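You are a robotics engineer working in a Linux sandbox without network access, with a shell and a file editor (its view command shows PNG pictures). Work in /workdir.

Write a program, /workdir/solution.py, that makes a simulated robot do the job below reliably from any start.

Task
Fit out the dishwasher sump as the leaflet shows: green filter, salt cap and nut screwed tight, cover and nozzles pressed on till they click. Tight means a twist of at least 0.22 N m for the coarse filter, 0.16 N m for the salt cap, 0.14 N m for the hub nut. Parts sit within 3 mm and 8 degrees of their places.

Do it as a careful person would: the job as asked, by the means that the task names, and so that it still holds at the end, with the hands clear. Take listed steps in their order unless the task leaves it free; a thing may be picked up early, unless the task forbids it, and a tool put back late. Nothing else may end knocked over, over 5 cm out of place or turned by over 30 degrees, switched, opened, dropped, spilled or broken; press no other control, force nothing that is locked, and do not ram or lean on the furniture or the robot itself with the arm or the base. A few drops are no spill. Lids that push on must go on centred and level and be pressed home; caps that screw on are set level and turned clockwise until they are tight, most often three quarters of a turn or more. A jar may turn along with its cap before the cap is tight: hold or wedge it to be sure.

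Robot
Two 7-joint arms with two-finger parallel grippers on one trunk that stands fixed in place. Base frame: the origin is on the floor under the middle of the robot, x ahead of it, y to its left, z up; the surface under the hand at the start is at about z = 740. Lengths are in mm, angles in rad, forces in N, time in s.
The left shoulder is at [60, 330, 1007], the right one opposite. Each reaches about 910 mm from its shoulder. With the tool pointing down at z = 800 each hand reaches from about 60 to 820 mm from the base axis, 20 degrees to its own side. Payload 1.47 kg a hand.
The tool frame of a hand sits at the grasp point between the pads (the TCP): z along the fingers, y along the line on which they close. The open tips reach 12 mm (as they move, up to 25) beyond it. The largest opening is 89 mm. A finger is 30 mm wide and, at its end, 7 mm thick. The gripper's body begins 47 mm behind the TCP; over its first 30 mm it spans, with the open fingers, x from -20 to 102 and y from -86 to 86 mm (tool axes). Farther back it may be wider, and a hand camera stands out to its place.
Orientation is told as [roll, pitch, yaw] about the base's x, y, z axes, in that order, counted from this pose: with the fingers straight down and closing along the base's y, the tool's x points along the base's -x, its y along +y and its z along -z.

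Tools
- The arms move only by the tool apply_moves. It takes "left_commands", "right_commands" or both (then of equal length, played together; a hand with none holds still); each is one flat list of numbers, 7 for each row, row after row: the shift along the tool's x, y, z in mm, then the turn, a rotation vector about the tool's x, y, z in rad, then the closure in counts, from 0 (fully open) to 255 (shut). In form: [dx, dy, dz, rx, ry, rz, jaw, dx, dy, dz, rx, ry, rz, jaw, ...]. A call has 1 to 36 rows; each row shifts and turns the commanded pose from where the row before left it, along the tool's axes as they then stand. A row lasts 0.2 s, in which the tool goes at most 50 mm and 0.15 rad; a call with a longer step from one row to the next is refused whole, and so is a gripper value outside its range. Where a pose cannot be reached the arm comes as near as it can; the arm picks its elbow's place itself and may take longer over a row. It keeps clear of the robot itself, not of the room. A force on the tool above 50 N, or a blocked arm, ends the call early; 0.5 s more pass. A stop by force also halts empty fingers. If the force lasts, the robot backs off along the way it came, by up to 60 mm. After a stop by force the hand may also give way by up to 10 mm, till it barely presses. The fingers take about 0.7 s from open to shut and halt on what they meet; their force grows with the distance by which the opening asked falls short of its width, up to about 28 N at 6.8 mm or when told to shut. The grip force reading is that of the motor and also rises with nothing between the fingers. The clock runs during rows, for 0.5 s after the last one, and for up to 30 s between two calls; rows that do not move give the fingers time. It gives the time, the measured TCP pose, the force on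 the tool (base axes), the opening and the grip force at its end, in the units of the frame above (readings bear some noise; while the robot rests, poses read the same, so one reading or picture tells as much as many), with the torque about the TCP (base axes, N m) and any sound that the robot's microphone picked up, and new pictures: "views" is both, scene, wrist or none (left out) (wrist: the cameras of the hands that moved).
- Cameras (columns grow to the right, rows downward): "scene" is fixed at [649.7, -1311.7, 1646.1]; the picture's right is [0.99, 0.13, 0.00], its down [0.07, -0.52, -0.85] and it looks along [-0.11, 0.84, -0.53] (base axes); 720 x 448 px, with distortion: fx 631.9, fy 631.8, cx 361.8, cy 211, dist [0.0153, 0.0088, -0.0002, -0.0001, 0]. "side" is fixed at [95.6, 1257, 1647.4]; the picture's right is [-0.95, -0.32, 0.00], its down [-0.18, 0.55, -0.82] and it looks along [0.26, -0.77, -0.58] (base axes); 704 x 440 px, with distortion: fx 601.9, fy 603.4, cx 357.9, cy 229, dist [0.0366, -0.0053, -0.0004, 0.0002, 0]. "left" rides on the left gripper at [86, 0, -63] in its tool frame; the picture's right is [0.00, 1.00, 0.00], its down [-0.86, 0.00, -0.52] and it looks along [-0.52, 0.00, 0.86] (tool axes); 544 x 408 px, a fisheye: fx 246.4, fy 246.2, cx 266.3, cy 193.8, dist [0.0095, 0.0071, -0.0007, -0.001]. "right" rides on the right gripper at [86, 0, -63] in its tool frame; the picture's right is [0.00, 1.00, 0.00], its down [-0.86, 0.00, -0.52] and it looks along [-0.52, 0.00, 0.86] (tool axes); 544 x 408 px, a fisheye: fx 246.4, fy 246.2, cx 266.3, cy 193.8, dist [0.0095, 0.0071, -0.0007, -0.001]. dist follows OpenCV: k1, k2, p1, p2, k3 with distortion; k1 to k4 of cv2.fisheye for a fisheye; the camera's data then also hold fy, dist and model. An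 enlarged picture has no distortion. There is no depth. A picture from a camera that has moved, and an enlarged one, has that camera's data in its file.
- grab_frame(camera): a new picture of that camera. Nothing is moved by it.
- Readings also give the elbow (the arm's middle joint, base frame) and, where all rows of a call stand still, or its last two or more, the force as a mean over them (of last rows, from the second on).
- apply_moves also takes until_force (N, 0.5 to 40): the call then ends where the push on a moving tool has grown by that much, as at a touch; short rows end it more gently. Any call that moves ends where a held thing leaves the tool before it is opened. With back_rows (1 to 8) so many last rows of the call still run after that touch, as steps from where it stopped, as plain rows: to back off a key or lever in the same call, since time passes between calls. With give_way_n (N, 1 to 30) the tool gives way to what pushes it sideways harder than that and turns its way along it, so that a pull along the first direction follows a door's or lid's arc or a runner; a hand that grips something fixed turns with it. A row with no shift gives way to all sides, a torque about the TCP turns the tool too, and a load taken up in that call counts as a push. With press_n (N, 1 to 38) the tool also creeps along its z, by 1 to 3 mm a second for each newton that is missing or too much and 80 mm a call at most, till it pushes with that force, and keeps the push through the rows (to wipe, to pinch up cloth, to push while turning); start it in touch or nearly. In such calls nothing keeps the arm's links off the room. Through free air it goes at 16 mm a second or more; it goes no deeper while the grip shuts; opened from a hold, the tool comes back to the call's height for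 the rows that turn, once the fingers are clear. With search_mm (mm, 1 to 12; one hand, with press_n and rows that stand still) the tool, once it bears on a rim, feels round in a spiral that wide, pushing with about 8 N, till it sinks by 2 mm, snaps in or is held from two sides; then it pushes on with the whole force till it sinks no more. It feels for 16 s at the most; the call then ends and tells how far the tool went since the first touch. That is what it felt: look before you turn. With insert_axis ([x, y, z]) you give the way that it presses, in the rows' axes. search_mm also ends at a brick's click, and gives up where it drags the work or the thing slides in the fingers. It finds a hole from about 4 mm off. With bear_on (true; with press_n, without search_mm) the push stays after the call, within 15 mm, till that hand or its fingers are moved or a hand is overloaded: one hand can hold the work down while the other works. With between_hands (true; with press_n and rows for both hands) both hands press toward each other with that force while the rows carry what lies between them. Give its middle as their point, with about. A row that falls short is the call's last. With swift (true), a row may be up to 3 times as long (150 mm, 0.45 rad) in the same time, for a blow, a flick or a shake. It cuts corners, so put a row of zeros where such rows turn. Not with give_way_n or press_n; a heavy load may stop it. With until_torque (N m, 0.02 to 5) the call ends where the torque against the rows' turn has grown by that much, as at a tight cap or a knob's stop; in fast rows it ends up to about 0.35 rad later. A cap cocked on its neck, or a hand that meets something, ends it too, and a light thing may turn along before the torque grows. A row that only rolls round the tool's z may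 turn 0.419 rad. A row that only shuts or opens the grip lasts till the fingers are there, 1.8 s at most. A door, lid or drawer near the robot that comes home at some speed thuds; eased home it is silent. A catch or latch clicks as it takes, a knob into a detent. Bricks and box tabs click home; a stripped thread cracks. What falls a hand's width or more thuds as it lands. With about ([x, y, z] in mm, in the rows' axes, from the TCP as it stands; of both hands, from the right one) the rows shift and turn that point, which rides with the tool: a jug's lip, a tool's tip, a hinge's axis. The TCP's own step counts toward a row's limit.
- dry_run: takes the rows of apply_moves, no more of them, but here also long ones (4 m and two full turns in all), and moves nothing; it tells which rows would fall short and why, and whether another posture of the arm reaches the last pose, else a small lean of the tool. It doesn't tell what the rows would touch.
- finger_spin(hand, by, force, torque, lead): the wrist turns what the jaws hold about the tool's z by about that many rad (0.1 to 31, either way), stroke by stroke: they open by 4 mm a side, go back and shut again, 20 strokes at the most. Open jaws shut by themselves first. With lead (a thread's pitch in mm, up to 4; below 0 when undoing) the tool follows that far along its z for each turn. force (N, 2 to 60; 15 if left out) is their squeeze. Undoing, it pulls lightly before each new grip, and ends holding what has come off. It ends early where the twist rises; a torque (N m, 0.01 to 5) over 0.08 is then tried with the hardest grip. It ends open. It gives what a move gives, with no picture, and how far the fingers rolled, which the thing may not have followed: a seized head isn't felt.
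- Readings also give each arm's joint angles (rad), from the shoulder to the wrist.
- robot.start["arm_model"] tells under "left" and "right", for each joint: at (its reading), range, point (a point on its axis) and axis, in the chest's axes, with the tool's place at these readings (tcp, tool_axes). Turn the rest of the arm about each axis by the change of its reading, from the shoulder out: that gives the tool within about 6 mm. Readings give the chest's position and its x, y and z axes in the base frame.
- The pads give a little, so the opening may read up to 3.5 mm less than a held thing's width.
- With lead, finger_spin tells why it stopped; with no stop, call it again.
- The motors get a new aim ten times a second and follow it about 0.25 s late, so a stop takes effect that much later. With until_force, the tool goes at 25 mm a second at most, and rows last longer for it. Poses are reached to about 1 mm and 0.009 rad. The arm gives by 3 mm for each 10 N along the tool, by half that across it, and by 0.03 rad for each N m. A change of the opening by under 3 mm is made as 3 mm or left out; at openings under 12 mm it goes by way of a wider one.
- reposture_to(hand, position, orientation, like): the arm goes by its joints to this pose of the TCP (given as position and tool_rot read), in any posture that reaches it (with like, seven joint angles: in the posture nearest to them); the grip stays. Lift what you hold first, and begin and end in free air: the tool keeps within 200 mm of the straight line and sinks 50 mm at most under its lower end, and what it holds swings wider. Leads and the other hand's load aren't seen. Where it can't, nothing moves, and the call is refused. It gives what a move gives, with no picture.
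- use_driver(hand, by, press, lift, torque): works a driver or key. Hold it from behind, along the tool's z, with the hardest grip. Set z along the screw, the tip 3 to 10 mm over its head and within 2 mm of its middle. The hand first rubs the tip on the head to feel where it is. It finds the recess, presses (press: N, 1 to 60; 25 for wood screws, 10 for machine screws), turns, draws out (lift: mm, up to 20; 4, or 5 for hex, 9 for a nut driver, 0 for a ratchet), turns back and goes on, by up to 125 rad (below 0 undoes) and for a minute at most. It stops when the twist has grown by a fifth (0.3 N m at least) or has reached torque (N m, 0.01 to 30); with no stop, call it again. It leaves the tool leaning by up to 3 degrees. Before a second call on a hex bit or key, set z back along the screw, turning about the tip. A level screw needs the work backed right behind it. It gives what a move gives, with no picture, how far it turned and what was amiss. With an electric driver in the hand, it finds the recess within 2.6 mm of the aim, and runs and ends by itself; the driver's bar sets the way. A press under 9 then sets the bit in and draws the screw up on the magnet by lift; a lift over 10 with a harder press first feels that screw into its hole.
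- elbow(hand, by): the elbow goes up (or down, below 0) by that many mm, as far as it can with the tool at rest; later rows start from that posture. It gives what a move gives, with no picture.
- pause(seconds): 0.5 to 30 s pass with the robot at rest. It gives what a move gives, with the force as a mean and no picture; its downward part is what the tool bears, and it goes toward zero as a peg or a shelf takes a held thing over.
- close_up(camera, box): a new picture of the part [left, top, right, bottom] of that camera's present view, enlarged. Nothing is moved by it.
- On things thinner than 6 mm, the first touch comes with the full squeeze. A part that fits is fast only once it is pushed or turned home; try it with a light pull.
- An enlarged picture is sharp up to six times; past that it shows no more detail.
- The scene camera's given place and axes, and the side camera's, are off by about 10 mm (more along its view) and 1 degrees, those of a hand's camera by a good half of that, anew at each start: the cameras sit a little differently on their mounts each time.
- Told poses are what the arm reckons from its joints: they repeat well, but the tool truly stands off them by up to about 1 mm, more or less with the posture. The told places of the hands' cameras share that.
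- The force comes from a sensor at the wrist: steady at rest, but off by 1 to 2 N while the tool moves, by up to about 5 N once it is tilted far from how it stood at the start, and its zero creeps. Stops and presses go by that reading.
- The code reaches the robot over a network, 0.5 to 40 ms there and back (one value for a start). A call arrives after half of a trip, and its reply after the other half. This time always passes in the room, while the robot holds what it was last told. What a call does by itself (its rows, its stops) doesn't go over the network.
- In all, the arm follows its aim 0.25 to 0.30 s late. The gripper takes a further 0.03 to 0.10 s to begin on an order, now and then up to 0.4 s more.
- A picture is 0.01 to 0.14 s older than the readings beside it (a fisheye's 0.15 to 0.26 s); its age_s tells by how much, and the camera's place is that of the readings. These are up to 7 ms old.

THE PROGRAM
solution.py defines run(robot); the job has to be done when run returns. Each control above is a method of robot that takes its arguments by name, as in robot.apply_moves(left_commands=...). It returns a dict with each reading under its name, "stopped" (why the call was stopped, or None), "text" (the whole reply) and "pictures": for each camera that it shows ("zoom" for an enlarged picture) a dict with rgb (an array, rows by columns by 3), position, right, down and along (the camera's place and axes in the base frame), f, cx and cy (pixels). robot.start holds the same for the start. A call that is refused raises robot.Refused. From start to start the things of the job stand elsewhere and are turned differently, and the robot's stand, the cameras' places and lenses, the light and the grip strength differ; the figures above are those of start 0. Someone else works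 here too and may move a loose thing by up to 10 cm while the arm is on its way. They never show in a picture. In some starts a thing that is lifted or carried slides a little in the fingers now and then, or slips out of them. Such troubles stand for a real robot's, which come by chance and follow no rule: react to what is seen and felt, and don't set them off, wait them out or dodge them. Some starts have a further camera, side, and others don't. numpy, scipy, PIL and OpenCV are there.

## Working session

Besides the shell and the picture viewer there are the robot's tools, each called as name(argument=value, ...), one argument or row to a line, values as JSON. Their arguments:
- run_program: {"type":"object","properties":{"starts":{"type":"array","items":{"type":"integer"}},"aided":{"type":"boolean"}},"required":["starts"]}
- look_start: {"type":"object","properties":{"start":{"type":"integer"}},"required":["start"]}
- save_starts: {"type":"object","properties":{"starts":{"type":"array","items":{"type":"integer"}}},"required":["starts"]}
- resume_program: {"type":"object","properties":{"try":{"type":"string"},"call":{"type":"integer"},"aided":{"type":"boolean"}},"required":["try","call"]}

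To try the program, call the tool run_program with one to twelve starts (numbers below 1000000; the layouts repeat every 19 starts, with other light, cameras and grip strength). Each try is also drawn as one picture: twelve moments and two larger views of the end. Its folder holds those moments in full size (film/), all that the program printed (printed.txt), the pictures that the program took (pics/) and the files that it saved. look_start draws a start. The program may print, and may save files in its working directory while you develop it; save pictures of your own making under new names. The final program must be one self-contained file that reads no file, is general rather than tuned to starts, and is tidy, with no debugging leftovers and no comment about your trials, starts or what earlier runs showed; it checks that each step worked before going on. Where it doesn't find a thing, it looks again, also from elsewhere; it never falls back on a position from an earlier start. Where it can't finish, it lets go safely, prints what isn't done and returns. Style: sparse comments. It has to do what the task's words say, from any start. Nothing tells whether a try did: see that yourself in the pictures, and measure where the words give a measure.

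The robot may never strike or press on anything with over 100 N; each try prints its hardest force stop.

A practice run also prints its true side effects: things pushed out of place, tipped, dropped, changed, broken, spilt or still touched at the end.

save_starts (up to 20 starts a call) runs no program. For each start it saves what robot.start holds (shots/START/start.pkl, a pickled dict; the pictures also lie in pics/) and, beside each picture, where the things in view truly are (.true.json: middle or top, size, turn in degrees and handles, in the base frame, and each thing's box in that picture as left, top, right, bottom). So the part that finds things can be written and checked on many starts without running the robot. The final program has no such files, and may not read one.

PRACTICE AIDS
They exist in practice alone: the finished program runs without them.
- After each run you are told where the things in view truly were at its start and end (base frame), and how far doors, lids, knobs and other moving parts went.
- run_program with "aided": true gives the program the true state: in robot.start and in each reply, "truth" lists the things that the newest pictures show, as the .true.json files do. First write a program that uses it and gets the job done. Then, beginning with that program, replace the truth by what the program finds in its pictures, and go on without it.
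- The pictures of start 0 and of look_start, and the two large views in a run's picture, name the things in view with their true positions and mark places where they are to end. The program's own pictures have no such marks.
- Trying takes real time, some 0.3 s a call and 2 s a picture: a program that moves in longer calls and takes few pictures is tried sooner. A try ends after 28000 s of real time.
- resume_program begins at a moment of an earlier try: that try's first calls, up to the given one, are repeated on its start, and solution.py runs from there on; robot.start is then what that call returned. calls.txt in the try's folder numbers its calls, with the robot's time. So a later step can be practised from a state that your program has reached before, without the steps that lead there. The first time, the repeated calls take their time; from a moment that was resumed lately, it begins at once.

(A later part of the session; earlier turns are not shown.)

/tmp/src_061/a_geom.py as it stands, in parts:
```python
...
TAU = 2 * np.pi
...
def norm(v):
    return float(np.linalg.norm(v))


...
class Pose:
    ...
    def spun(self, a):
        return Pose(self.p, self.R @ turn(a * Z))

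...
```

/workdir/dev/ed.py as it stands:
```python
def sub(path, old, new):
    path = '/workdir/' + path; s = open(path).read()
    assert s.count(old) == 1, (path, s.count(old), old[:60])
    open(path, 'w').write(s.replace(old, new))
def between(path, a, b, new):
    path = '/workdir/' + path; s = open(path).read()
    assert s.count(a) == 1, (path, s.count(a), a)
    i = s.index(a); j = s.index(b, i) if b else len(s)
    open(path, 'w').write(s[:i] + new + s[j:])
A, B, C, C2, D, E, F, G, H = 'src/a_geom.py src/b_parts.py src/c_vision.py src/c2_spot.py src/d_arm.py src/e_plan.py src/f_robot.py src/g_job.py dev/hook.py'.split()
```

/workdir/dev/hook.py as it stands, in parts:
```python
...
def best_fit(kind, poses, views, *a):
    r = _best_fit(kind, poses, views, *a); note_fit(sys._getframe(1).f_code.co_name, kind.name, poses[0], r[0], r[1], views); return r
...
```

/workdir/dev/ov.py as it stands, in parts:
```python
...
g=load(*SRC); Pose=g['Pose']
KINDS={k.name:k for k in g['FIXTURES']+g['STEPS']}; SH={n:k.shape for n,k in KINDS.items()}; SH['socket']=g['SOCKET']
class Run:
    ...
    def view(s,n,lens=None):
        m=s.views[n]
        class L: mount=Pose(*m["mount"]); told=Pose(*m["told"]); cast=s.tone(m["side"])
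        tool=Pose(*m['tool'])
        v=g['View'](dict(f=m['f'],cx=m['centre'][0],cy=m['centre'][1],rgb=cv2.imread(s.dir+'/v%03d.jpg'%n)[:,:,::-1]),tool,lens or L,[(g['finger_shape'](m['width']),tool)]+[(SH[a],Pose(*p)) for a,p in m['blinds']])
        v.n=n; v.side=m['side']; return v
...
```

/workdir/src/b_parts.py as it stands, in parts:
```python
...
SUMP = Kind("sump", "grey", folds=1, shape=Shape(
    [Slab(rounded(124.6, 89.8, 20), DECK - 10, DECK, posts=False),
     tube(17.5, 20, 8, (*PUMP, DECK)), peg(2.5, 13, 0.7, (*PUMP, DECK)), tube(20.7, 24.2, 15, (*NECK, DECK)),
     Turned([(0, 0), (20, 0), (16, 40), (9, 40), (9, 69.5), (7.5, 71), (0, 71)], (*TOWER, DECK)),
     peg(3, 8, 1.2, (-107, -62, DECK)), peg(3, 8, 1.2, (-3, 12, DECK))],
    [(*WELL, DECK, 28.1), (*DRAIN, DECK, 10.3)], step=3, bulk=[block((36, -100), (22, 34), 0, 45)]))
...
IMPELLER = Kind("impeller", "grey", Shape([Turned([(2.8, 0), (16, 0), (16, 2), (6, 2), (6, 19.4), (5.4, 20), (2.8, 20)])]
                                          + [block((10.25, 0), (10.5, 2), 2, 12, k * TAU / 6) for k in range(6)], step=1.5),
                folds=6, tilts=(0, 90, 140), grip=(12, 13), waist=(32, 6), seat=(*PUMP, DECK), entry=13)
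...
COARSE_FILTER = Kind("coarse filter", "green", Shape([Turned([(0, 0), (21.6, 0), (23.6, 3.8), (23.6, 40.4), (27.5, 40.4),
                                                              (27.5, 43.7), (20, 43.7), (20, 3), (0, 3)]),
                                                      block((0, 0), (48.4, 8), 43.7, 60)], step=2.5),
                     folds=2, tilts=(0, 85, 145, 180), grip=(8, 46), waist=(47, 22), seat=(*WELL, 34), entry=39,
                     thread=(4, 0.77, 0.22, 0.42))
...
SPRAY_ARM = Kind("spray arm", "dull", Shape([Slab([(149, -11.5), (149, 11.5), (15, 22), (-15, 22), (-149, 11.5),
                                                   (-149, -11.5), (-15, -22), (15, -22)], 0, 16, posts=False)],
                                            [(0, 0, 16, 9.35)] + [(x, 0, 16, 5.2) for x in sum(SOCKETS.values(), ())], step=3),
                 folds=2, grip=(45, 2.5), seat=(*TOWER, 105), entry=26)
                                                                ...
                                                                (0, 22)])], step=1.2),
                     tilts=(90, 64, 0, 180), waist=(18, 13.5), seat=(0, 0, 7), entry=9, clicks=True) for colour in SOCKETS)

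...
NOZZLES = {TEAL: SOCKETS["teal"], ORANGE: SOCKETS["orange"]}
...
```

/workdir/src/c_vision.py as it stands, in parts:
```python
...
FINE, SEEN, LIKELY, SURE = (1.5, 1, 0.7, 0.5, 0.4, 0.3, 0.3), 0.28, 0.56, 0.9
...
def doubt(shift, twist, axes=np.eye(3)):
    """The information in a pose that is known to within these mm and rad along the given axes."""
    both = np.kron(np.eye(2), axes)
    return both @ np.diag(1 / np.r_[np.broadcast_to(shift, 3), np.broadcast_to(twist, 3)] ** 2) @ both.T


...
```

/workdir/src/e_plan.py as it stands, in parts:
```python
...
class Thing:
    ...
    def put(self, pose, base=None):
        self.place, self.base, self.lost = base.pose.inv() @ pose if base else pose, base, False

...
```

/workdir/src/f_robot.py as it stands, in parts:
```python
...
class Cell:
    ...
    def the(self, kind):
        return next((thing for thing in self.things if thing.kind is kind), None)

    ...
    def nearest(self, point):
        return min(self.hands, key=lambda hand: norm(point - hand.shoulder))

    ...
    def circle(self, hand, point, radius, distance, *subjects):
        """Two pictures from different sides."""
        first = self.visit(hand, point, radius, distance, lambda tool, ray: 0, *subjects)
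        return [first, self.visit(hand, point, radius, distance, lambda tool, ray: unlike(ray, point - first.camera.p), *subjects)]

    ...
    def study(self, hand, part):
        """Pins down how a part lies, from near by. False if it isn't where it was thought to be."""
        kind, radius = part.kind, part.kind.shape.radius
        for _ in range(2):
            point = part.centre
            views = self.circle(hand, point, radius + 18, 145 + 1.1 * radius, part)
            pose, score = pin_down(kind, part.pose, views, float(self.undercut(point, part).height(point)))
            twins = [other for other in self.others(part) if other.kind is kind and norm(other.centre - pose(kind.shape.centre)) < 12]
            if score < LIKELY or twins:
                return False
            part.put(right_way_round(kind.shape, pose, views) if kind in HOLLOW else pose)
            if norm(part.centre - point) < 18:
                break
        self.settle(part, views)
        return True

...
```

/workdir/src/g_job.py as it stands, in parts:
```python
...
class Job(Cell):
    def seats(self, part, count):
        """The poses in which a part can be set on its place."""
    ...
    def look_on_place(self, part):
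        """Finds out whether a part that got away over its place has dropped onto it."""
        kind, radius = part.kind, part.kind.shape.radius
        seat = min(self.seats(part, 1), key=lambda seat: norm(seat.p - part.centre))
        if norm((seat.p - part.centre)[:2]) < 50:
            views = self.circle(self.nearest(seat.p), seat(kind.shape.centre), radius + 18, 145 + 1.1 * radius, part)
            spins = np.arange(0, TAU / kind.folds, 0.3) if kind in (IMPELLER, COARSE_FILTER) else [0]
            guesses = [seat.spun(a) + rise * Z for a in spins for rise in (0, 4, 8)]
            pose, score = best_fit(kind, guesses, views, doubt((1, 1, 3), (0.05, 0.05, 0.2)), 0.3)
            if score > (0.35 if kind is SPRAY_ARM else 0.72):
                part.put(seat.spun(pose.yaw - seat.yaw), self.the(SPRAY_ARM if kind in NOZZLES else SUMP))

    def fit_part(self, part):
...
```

```bash
cd /workdir; cat > /tmp/e3.py <<'EOF'
from ed import *
sub(B, "tilts=(90, 64, 0, 180), waist=(18, 13.5)", "tilts=(90, 64, 0, 180, 38), waist=(18, 13.5)")
sub(F, "            if score < LIKELY or twins:", "            if score < (0.72 if kind in NOZZLES else LIKELY) or twins:")
sub(G, '''        """Finds out whether a part that got away over its place has dropped onto it."""
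        kind, radius = part.kind, part.kind.shape.radius
        seat = min(self.seats(part, 1), key=lambda seat: norm(seat.p - part.centre))
        if norm((seat.p - part.centre)[:2]) < 50:
            views = self.circle(self.nearest(seat.p), seat(kind.shape.centre), radius + 18, 145 + 1.1 * radius, part)
            spins = np.arange(0, TAU / kind.folds, 0.3) if kind in (IMPELLER, COARSE_FILTER) else [0]
            guesses = [seat.spun(a) + rise * Z for a in spins for rise in (0, 4, 8)]
            pose, score = best_fit(kind, guesses, views, doubt((1, 1, 3), (0.05, 0.05, 0.2)), 0.3)
            if score > (0.35 if kind is SPRAY_ARM else 0.72):
                part.put(seat.spun(pose.yaw - seat.yaw), self.the(SPRAY_ARM if kind in NOZZLES else SUMP))
''', '''        """Finds out whether a part that got away over its place has dropped onto it. A nozzle is sought there as a loose one."""
        kind, radius = part.kind, part.kind.shape.radius
        seat = min(self.seats(part, 1), key=lambda seat: norm(seat.p - part.centre))
        if norm((seat.p - part.centre)[:2]) > 50:
            return
        if kind in NOZZLES:
            part.put(seat + kind.entry * Z)
            return
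        views = self.circle(self.nearest(seat.p), seat(kind.shape.centre), radius + 18, 145 + 1.1 * radius, part)
        spins = np.arange(0, TAU / kind.folds, 0.3) if kind in (IMPELLER, COARSE_FILTER) else [0]
        guesses = [seat.spun(a) + rise * Z for a in spins for rise in (0, 4, 8)]
        pose, score = best_fit(kind, guesses, views, doubt((1, 1, 3), (0.05, 0.05, 0.2)), 0.3)
        if score > (0.35 if kind is SPRAY_ARM else 0.72):
            part.put(seat.spun(pose.yaw - seat.yaw), self.the(SUMP))
''')
EOF
./py /tmp/e3.py; grep -h "look_on_place spray arm v" runs/069_*/log.txt | cut -c1-130; cat > /tmp/t.py <<'EOF'
from ov import *
K=KINDS['spray arm']
for d in sorted(glob.glob('/workdir/runs/06[69]*')):
    r=Run(d.split('/')[-1]); out=[]
    for f in r.fits:
        if f['by']=='look_on_place' and f['name']=='spray arm':
            V=[r.view(n) for n in f['views']]; p=Pose(*f['start'])
            _,s=g['best_fit'](K,[p+k*g['Z'] for k in (0,4,8)],V,g['doubt']((1,1,3),(.05,.05,.2)),.3); out.append('%.2f>%.2f'%(f['score'],s))
    for i,f in enumerate(r.fits):
        if f['by']=='pin_down' and f['name']=='spray arm' and d.endswith('193') and i in (168,174,193,206,199,311):
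            _,s=g['best_fit'](K,[Pose(*f['pose'])],[r.view(n) for n in f['views']],g['doubt'](10,.5),.3); out.append('pin %.2f>%.2f'%(f['score'],s))
    print(d[-12:],*out)
EOF
./py /tmp/t.py
```

```text
 906 1194.6     fit#183 look_on_place spray arm v [164, 165] score 0.61 [ 644.76 -147.46  844.93] tilt 0.3>-98 yaw 176.4 moved [ 0
 750  999.6     fit#151 look_on_place spray arm v [137, 138] score 0.47 [458.49 -78.59 844.69] tilt 0.3>-12 yaw -88.8 moved [-0.2 
 803 1082.5     fit#148 look_on_place spray arm v [141, 142] score 0.60 [545.06  47.96 844.72] tilt 1.9>8 yaw 90.3 moved [-0.51  0
 676  861.7     fit#129 look_on_place spray arm v [125, 126] score 0.61 [499.27 112.27 845.18] tilt 0.9>70 yaw -29.7 moved [-0.24 
 705  882.4     fit#132 look_on_place spray arm v [132, 133] score 0.48 [587.13 146.75 844.33] tilt 0.8>1 yaw -91.3 moved [-0.39  
066_start184 0.15>0.15 0.65>0.65
066_start185 0.14>0.15 0.70>0.70
066_start186 0.09>0.09 0.47>0.47
066_start187 0.11>0.13 0.54>0.66
066_start188 0.09>0.11 0.58>0.62
066_start190 0.16>0.15 0.66>0.68
066_start191 0.10>0.11 0.69>0.69
066_start192 0.10>0.11 0.66>0.68
069_start193 pin 0.50>0.81 pin 0.39>0.72 pin 0.52>0.74 pin 0.17>0.18 pin 0.45>0.73 pin 0.36>0.71
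069_start194 0.61>0.63
069_start195 0.47>0.47
069_start196
069_start197 0.60>0.60
069_start198 0.61>0.62
069_start199 0.48>0.49
069_start200
```

```bash
cd /workdir && ls && cat dev/config.json && cat mk.sh && wc -l src/*
```

```text
__pycache__
build.sh
dev
keep
mk.sh
pics
py
runs
shots
solution.py
src
start0
{"late":0.45}
#!/bin/sh
# mk.sh [final] : builds solution.py
cd /workdir
F="src/a_geom.py src/b_parts.py src/c_vision.py src/c2_spot.py src/d_arm.py src/e_plan.py src/f_robot.py src/g_job.py"
if [ "$1" = final ]; then ./build.sh $F; else ./build.sh $F dev/hook.py; fi
   223 src/a_geom.py
   101 src/b_parts.py
   159 src/c2_spot.py
   174 src/c_vision.py
   324 src/d_arm.py
   197 src/e_plan.py
   267 src/f_robot.py
   630 src/g_job.py
  2075 total
```

```bash
cd /workdir && echo '{"late":0.5,"only":["teal nozzle","orange nozzle"]}' > dev/config.json && ./mk.sh && cat dev/hook.py
```

```text
2257 solution.py


# ---- development logging (not part of the final program)
import pickle, sys, os, time, json, traceback
np.set_printoptions(precision=2, suppress=True, linewidth=220)
KINDS = {k.name: k for k in FIXTURES + STEPS}
SHAPE_NAME = {id(k.shape): k.name for k in FIXTURES + STEPS}; SHAPE_NAME[id(SOCKET)] = 'socket'
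DEV = dict(calls=0, pics=0, views=[], fits=[], t0=time.process_time(), rd={})
def log(*a):
    with open('log.txt', 'a') as f: print('%4d %6.1f' % (DEV['calls'], DEV['rd'].get('time', 0)), *a, file=f)
def ps(p): return '%s tilt %.1f>%.0f yaw %.1f' % (p.p, np.degrees(angle(p.axis, Z)), np.degrees(bearing(p.axis)), np.degrees(p.yaw))
def raw(p): return p.p.copy(), p.R.copy()
class Proxy:
    def __init__(s, robot): s.r = robot; s.start = robot.start; s.Refused = robot.Refused
    def __getattr__(s, name):
        def f(**kw):
            DEV['calls'] += 1
            try: r = getattr(s.r, name)(**kw)
            except s.r.Refused as e:
                log('   REFUSED', name, e, np.array(DEV['rd'].get(str(kw.get('hand')) + '_joint angles', 0)), np.array(kw.get('like', 0)), np.array(kw.get('position', 0))); raise
            if name == 'close_up': return r
            DEV['rd'] = r
            side = kw.get('hand') or ('left' if 'left_commands' in kw else 'right' if 'right_commands' in kw else None)
            extra = [l for l in r['text'].split('\n') if not l.startswith(('time', 'head pan', 'left_', 'right_', 'chest', 'left joints', 'right joints'))]
            if side:
                opt = {k: (round(v, 2) if isinstance(v, float) else v) for k, v in kw.items() if k in ('until_force', 'until_torque', 'press_n', 'search_mm')}
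                log('      .', side[0], name[:5], len(kw.get(side + '_commands', [])) // 7, opt or '', np.array(r[side + '_position']), 'F', np.array(r[side + '_ft_force']),
                    'Tz', r[side + '_torque'][2], 'w', r[side + '_gripper_width'], ' / '.join(extra)[:200])
            elif extra: log('      .', name, ' / '.join(extra)[:200])
            return r
        return f
_look = Hand.look
def _look2(self, centre, radius, blinds=()):
    v = _look(self, centre, radius, blinds); v.n = len(DEV['views'])
    cv2.imwrite('v%03d.jpg' % v.n, v.rgb[:, :, ::-1], [cv2.IMWRITE_JPEG_QUALITY, 97, cv2.IMWRITE_JPEG_SAMPLING_FACTOR, cv2.IMWRITE_JPEG_SAMPLING_FACTOR_444])
    DEV['views'].append(dict(side=self.side, f=v.f, centre=v.centre, tool=raw(v.tool), mount=raw(self.lens.mount), told=raw(self.lens.told), width=self.width, call=DEV['calls'], cast=self.lens.cast,
                             by=[f.name for f in traceback.extract_stack()[-6:-1]], blinds=[(SHAPE_NAME[id(s)], raw(p)) for s, p in blinds]))
    return v
Hand.look = _look2
def note_fit(by, name, start, pose, score, views):
    DEV['fits'].append(dict(by=by, name=name, start=raw(start), pose=raw(pose), score=score, views=[v.n for v in views], call=DEV['calls']))
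    c = KINDS[name].shape.centre if name in KINDS else 0 * Z
    log('    fit#%d' % (len(DEV['fits']) - 1), by, name, 'v', [v.n for v in views], 'score %.2f' % score, ps(pose), 'moved', pose(c) - start(c), np.degrees(turn_of(pose.R @ start.R.T)))
_fit = fit
def fit(shape, pose, views, *a, **k):
    r = _fit(shape, pose, views, *a, **k); by = sys._getframe(1).f_code.co_name
    if by in ('<genexpr>', '<listcomp>'): by = sys._getframe(2).f_code.co_name
    if by not in ('scored',) and (by != 'sight_arm' or r[1] > 0.3): note_fit(by, SHAPE_NAME[id(shape)], pose, r[0], r[1], views)
    return r
_best_fit = best_fit
def best_fit(kind, poses, views, *a):
    r = _best_fit(kind, poses, views, *a); note_fit(sys._getframe(1).f_code.co_name, kind.name, poses[0], r[0], r[1], views); return r
def show(x):
    if isinstance(x, Thing): return x.kind.name
    if isinstance(x, Hand): return x.side
    if isinstance(x, Kind): return x.name
    if isinstance(x, Pose): return ps(x)
    if isinstance(x, Stance): return '<%s cost %.1f %s w %.0f+%.0f q %s>' % (x.hand and x.hand.side, x.cost, ps(Pose(x.tool.p, x.tool.R @ DOWN.T)), x.width, x.gape, x.joints)
    if isinstance(x, tuple): return ' '.join(show(y) for y in x)
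    if isinstance(x, (bool, np.bool_, float)) or x is None: return str(x)
    return ''
def trace(name):
    f = getattr(Job, name)
    def g(self, *a, **k):
        log('>', name, show(a)); t = time.process_time()
        try: r = f(self, *a, **k)
        except Setback as e:
            log('  ! SETBACK in', name, e); raise
        if r is not None or time.process_time() - t > 3: log('<', name, show(r), 'cpu %.1f' % (time.process_time() - t))
        return r
    setattr(Job, name, g)
for _n in 'look_on_place survey find_fixture find_parts calibrate study search settings detour pick put_down insert plug inspect screw turn_arm dislodge drag bring_out withdraw regain press_home unload'.split(): trace(_n)
_sink = Hand.sink
def _sink2(self, seat, force, *a):
    c = self.clicks; _sink(self, seat, force, *a); log('    sink', force, 'N: at %+.1f' % (self.pose.p[2] - seat), 'felt', self.felt, 'CLICK' * (self.clicks > c))
Hand.sink = _sink2
def dump(job):
    T = job.things
    state = dict(call=DEV['calls'], table=job.table, room=job.room, things=[(t.kind.name, raw(t.place), T.index(t.base) if t.base else None, t.lost) for t in T], fast=[t.fast for t in T],
                 hands=[(raw(h.lens.told), raw(h.lens.mount), h.offset, h.jaw) for h in job.hands])
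    DEV.setdefault('states', []).append(state)
    flush()
def flush():
    pickle.dump({k: DEV.get(k) for k in ('views', 'fits', 'states', 'start')}, open('dev.pkl', 'wb'))
_do = Job.do
def _do2(self, kind):
    dump(self); log('=====', kind.name, 'cpu %.0f' % (time.process_time() - DEV['t0']))
    if len(DEV['states']) > CONFIG.get('steps', 99): raise Setback('dev stop')
    if kind.name in CONFIG.get('upend', {}):
        part = min((t for t in self.things if t.kind is kind and not t.base), key=lambda t: t.lost); saved = kind.tilts
        goal = CONFIG['upend'][kind.name]; goal = goal[DROP['rng'].integers(len(goal))]
        for tilt in [np.degrees(saved[1])] + [goal] * (goal > 100):
            try:
                if not self.study(self.nearest(part.centre), part): self.search(part)
                kind.tilts = np.radians([tilt]); ok = self.shift(part); log('  UPEND', kind.name, tilt, ok, ps(part.pose))
            except Setback as e: log('  UPEND failed', e); kind.tilts = saved; self.withdraw()
            kind.tilts = saved
        print('UPENDED', kind.name, round(np.degrees(part.tilt))); part.place = Pose([*part.centre[:2], TABLE]); part.lost = True
    _do(self, kind)
Job.do = _do2
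_glide = Hand.glide
DROP = dict(rng=np.random.default_rng(), seen=set())
def _glide2(self, goal, joints):
    part = self.load
    if part and id(part) not in DROP['seen'] and CONFIG.get('drop'):
        DROP['seen'].add(id(part))
        if DROP['rng'].random() < CONFIG['drop'] * (0.5 if part.kind in NOZZLES else 1) and part.kind.name in CONFIG.get('only', KINDS):
            stops = self.chain.stops(self.joints, joints)
            path = np.concatenate([np.linspace(a, b, 24) for a, b in zip([self.joints] + stops, stops)])
            f = CONFIG.get('from', 0) + (1 - CONFIG.get('from', 0)) * DROP['rng'].random(); q = path[int(f * len(path))]
            p, R = self.chain.forward(np.array([q]))[:2]
            _glide(self, Pose(p[0], R[0]), q)
            self.load = None; self.set_jaws(self.hold.width + 12); self.rest(0.6); self.load = part
            log('  DROPPED', part.kind.name, 'f %.2f' % f, ps(self.carried)); print('DROPPED', part.kind.name, self.carried.p.round())
            self.set_jaws(0)
    _glide(self, goal, joints)
Hand.glide = _glide2
def probe(self, part, label):
    keep = part.place, part.base, part.lost
    if not part.base: part.place = self.seats(part, 1)[0]
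    seats = Job.seats
    if part.base: here = part.pose; Job.seats = lambda self, p, n: [here]
    n = len(DEV['fits'])
    try: self.look_on_place(part); log('  PROBE', label, part.kind.name, 'fit', len(DEV['fits']) - 1, '%.2f' % DEV['fits'][-1]['score'])
    except Setback as e: log('  PROBE failed', e)
    Job.seats = seats
    part.place, part.base, part.lost = keep
_fit_part, _inspect = Job.fit_part, Job.inspect
PROBED = set()
def _fit_part2(self, part):
    if CONFIG.get('probe') and (part.kind, 0) not in PROBED and not part.base:
        PROBED.add((part.kind, 0)); probe(self, Thing(part.kind, Pose()), 'absent')
    return _fit_part(self, part)
def _inspect2(self, part, play):
    if CONFIG.get('probe') and (part.kind, 1) not in PROBED:
        PROBED.add((part.kind, 1)); probe(self, part, 'present')
    return _inspect(self, part, play)
Job.fit_part, Job.inspect = _fit_part2, _inspect2
_bear = Hand.bear
def _bear2(self, force, *a, **k):
    part = self.load
    if part and CONFIG.get('late') and part.kind.name in CONFIG.get('only', KINDS):
        if id(part) not in DROP:
            DROP[id(part)] = DROP['rng'].integers(int(part.kind.entry / 2.5) + 3) if DROP['rng'].random() < CONFIG['late'] * (0.5 if part.kind in NOZZLES else 1) else -1
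        DROP[id(part)] -= 1
        if DROP[id(part)] == -1:
            self.load = None; self.set_jaws(self.hold.width + 8); self.rest(0.6)
            log('  DROPPED', part.kind.name, ps(self.carried)); print('DROPPED', part.kind.name, self.carried.p.round())
            self.move(self.aim + 45 * Z, 10); self.load = part; self.set_jaws(0)
    return _bear(self, force, *a, **k)
Hand.bear = _bear2
CONFIG = json.load(open('/workdir/dev/config.json'))
_run = run
def run(robot):
    robot = Proxy(robot)
    if 'resume' in CONFIG and robot.start.get('time', 0) > 1:
        old = pickle.load(open('/workdir/runs/%s/dev.pkl' % CONFIG['resume'][0], 'rb'))
        state = [s for s in old['states'] if s['call'] == CONFIG['resume'][1]][0]
        now = robot.start; robot.start = old['start']; DEV['calls'] = state['call']
        init = Job.__init__
        def init2(self, robot):
            init(self, robot); self.hands[0].readings.update(now); self.table = state['table']; self.room = state['room']; self.unknown = TABLE
            self.things = [Thing(KINDS[n], Pose(*p)) for n, p, _, _ in state['things']]
            for t, (_, _, b, lost) in zip(self.things, state['things']): t.base, t.lost = None if b is None else self.things[b], lost
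            for t, f in zip(self.things, state['fast']): t.fast = f
            for h, (told, mount, offset, jaw) in zip(self.hands, state['hands']):
                h.lens.told, h.lens.mount, h.offset, h.jaw = Pose(*told), Pose(*mount), offset, jaw; h.aim = h.pose
                h.lens.cast = [m.get('cast') for m in old['views'] if m['side'] == h.side][-1]
                if h.lens.cast is None: h.lens.cast = table_cast([type('V', (), dict(rgb=cv2.imread('/workdir/runs/%s/v%03d.jpg' % (CONFIG['resume'][0], n))[:, :, ::-1])) for n, m in enumerate(old['views'][:18]) if m['side'] == h.side])
            for n, p in CONFIG.get('put', {}).items(): self.the(KINDS[n]).put(Pose(p))
            self.skip = sum(t.base is not None for t in self.things)
        Job.__init__ = init2; Job.get_bearings = lambda self: None
        def do3(self, kind):
            self.skip -= 1
            if self.skip < 0: _do2(self, kind)
        Job.do = do3
    DEV['start'] = robot.start
    try: _run(robot)
    except Exception:
        log(traceback.format_exc()); print(traceback.format_exc()[-1500:])
    finally:
        flush(); log('END cpu %.0f' % (time.process_time() - DEV['t0']))
```

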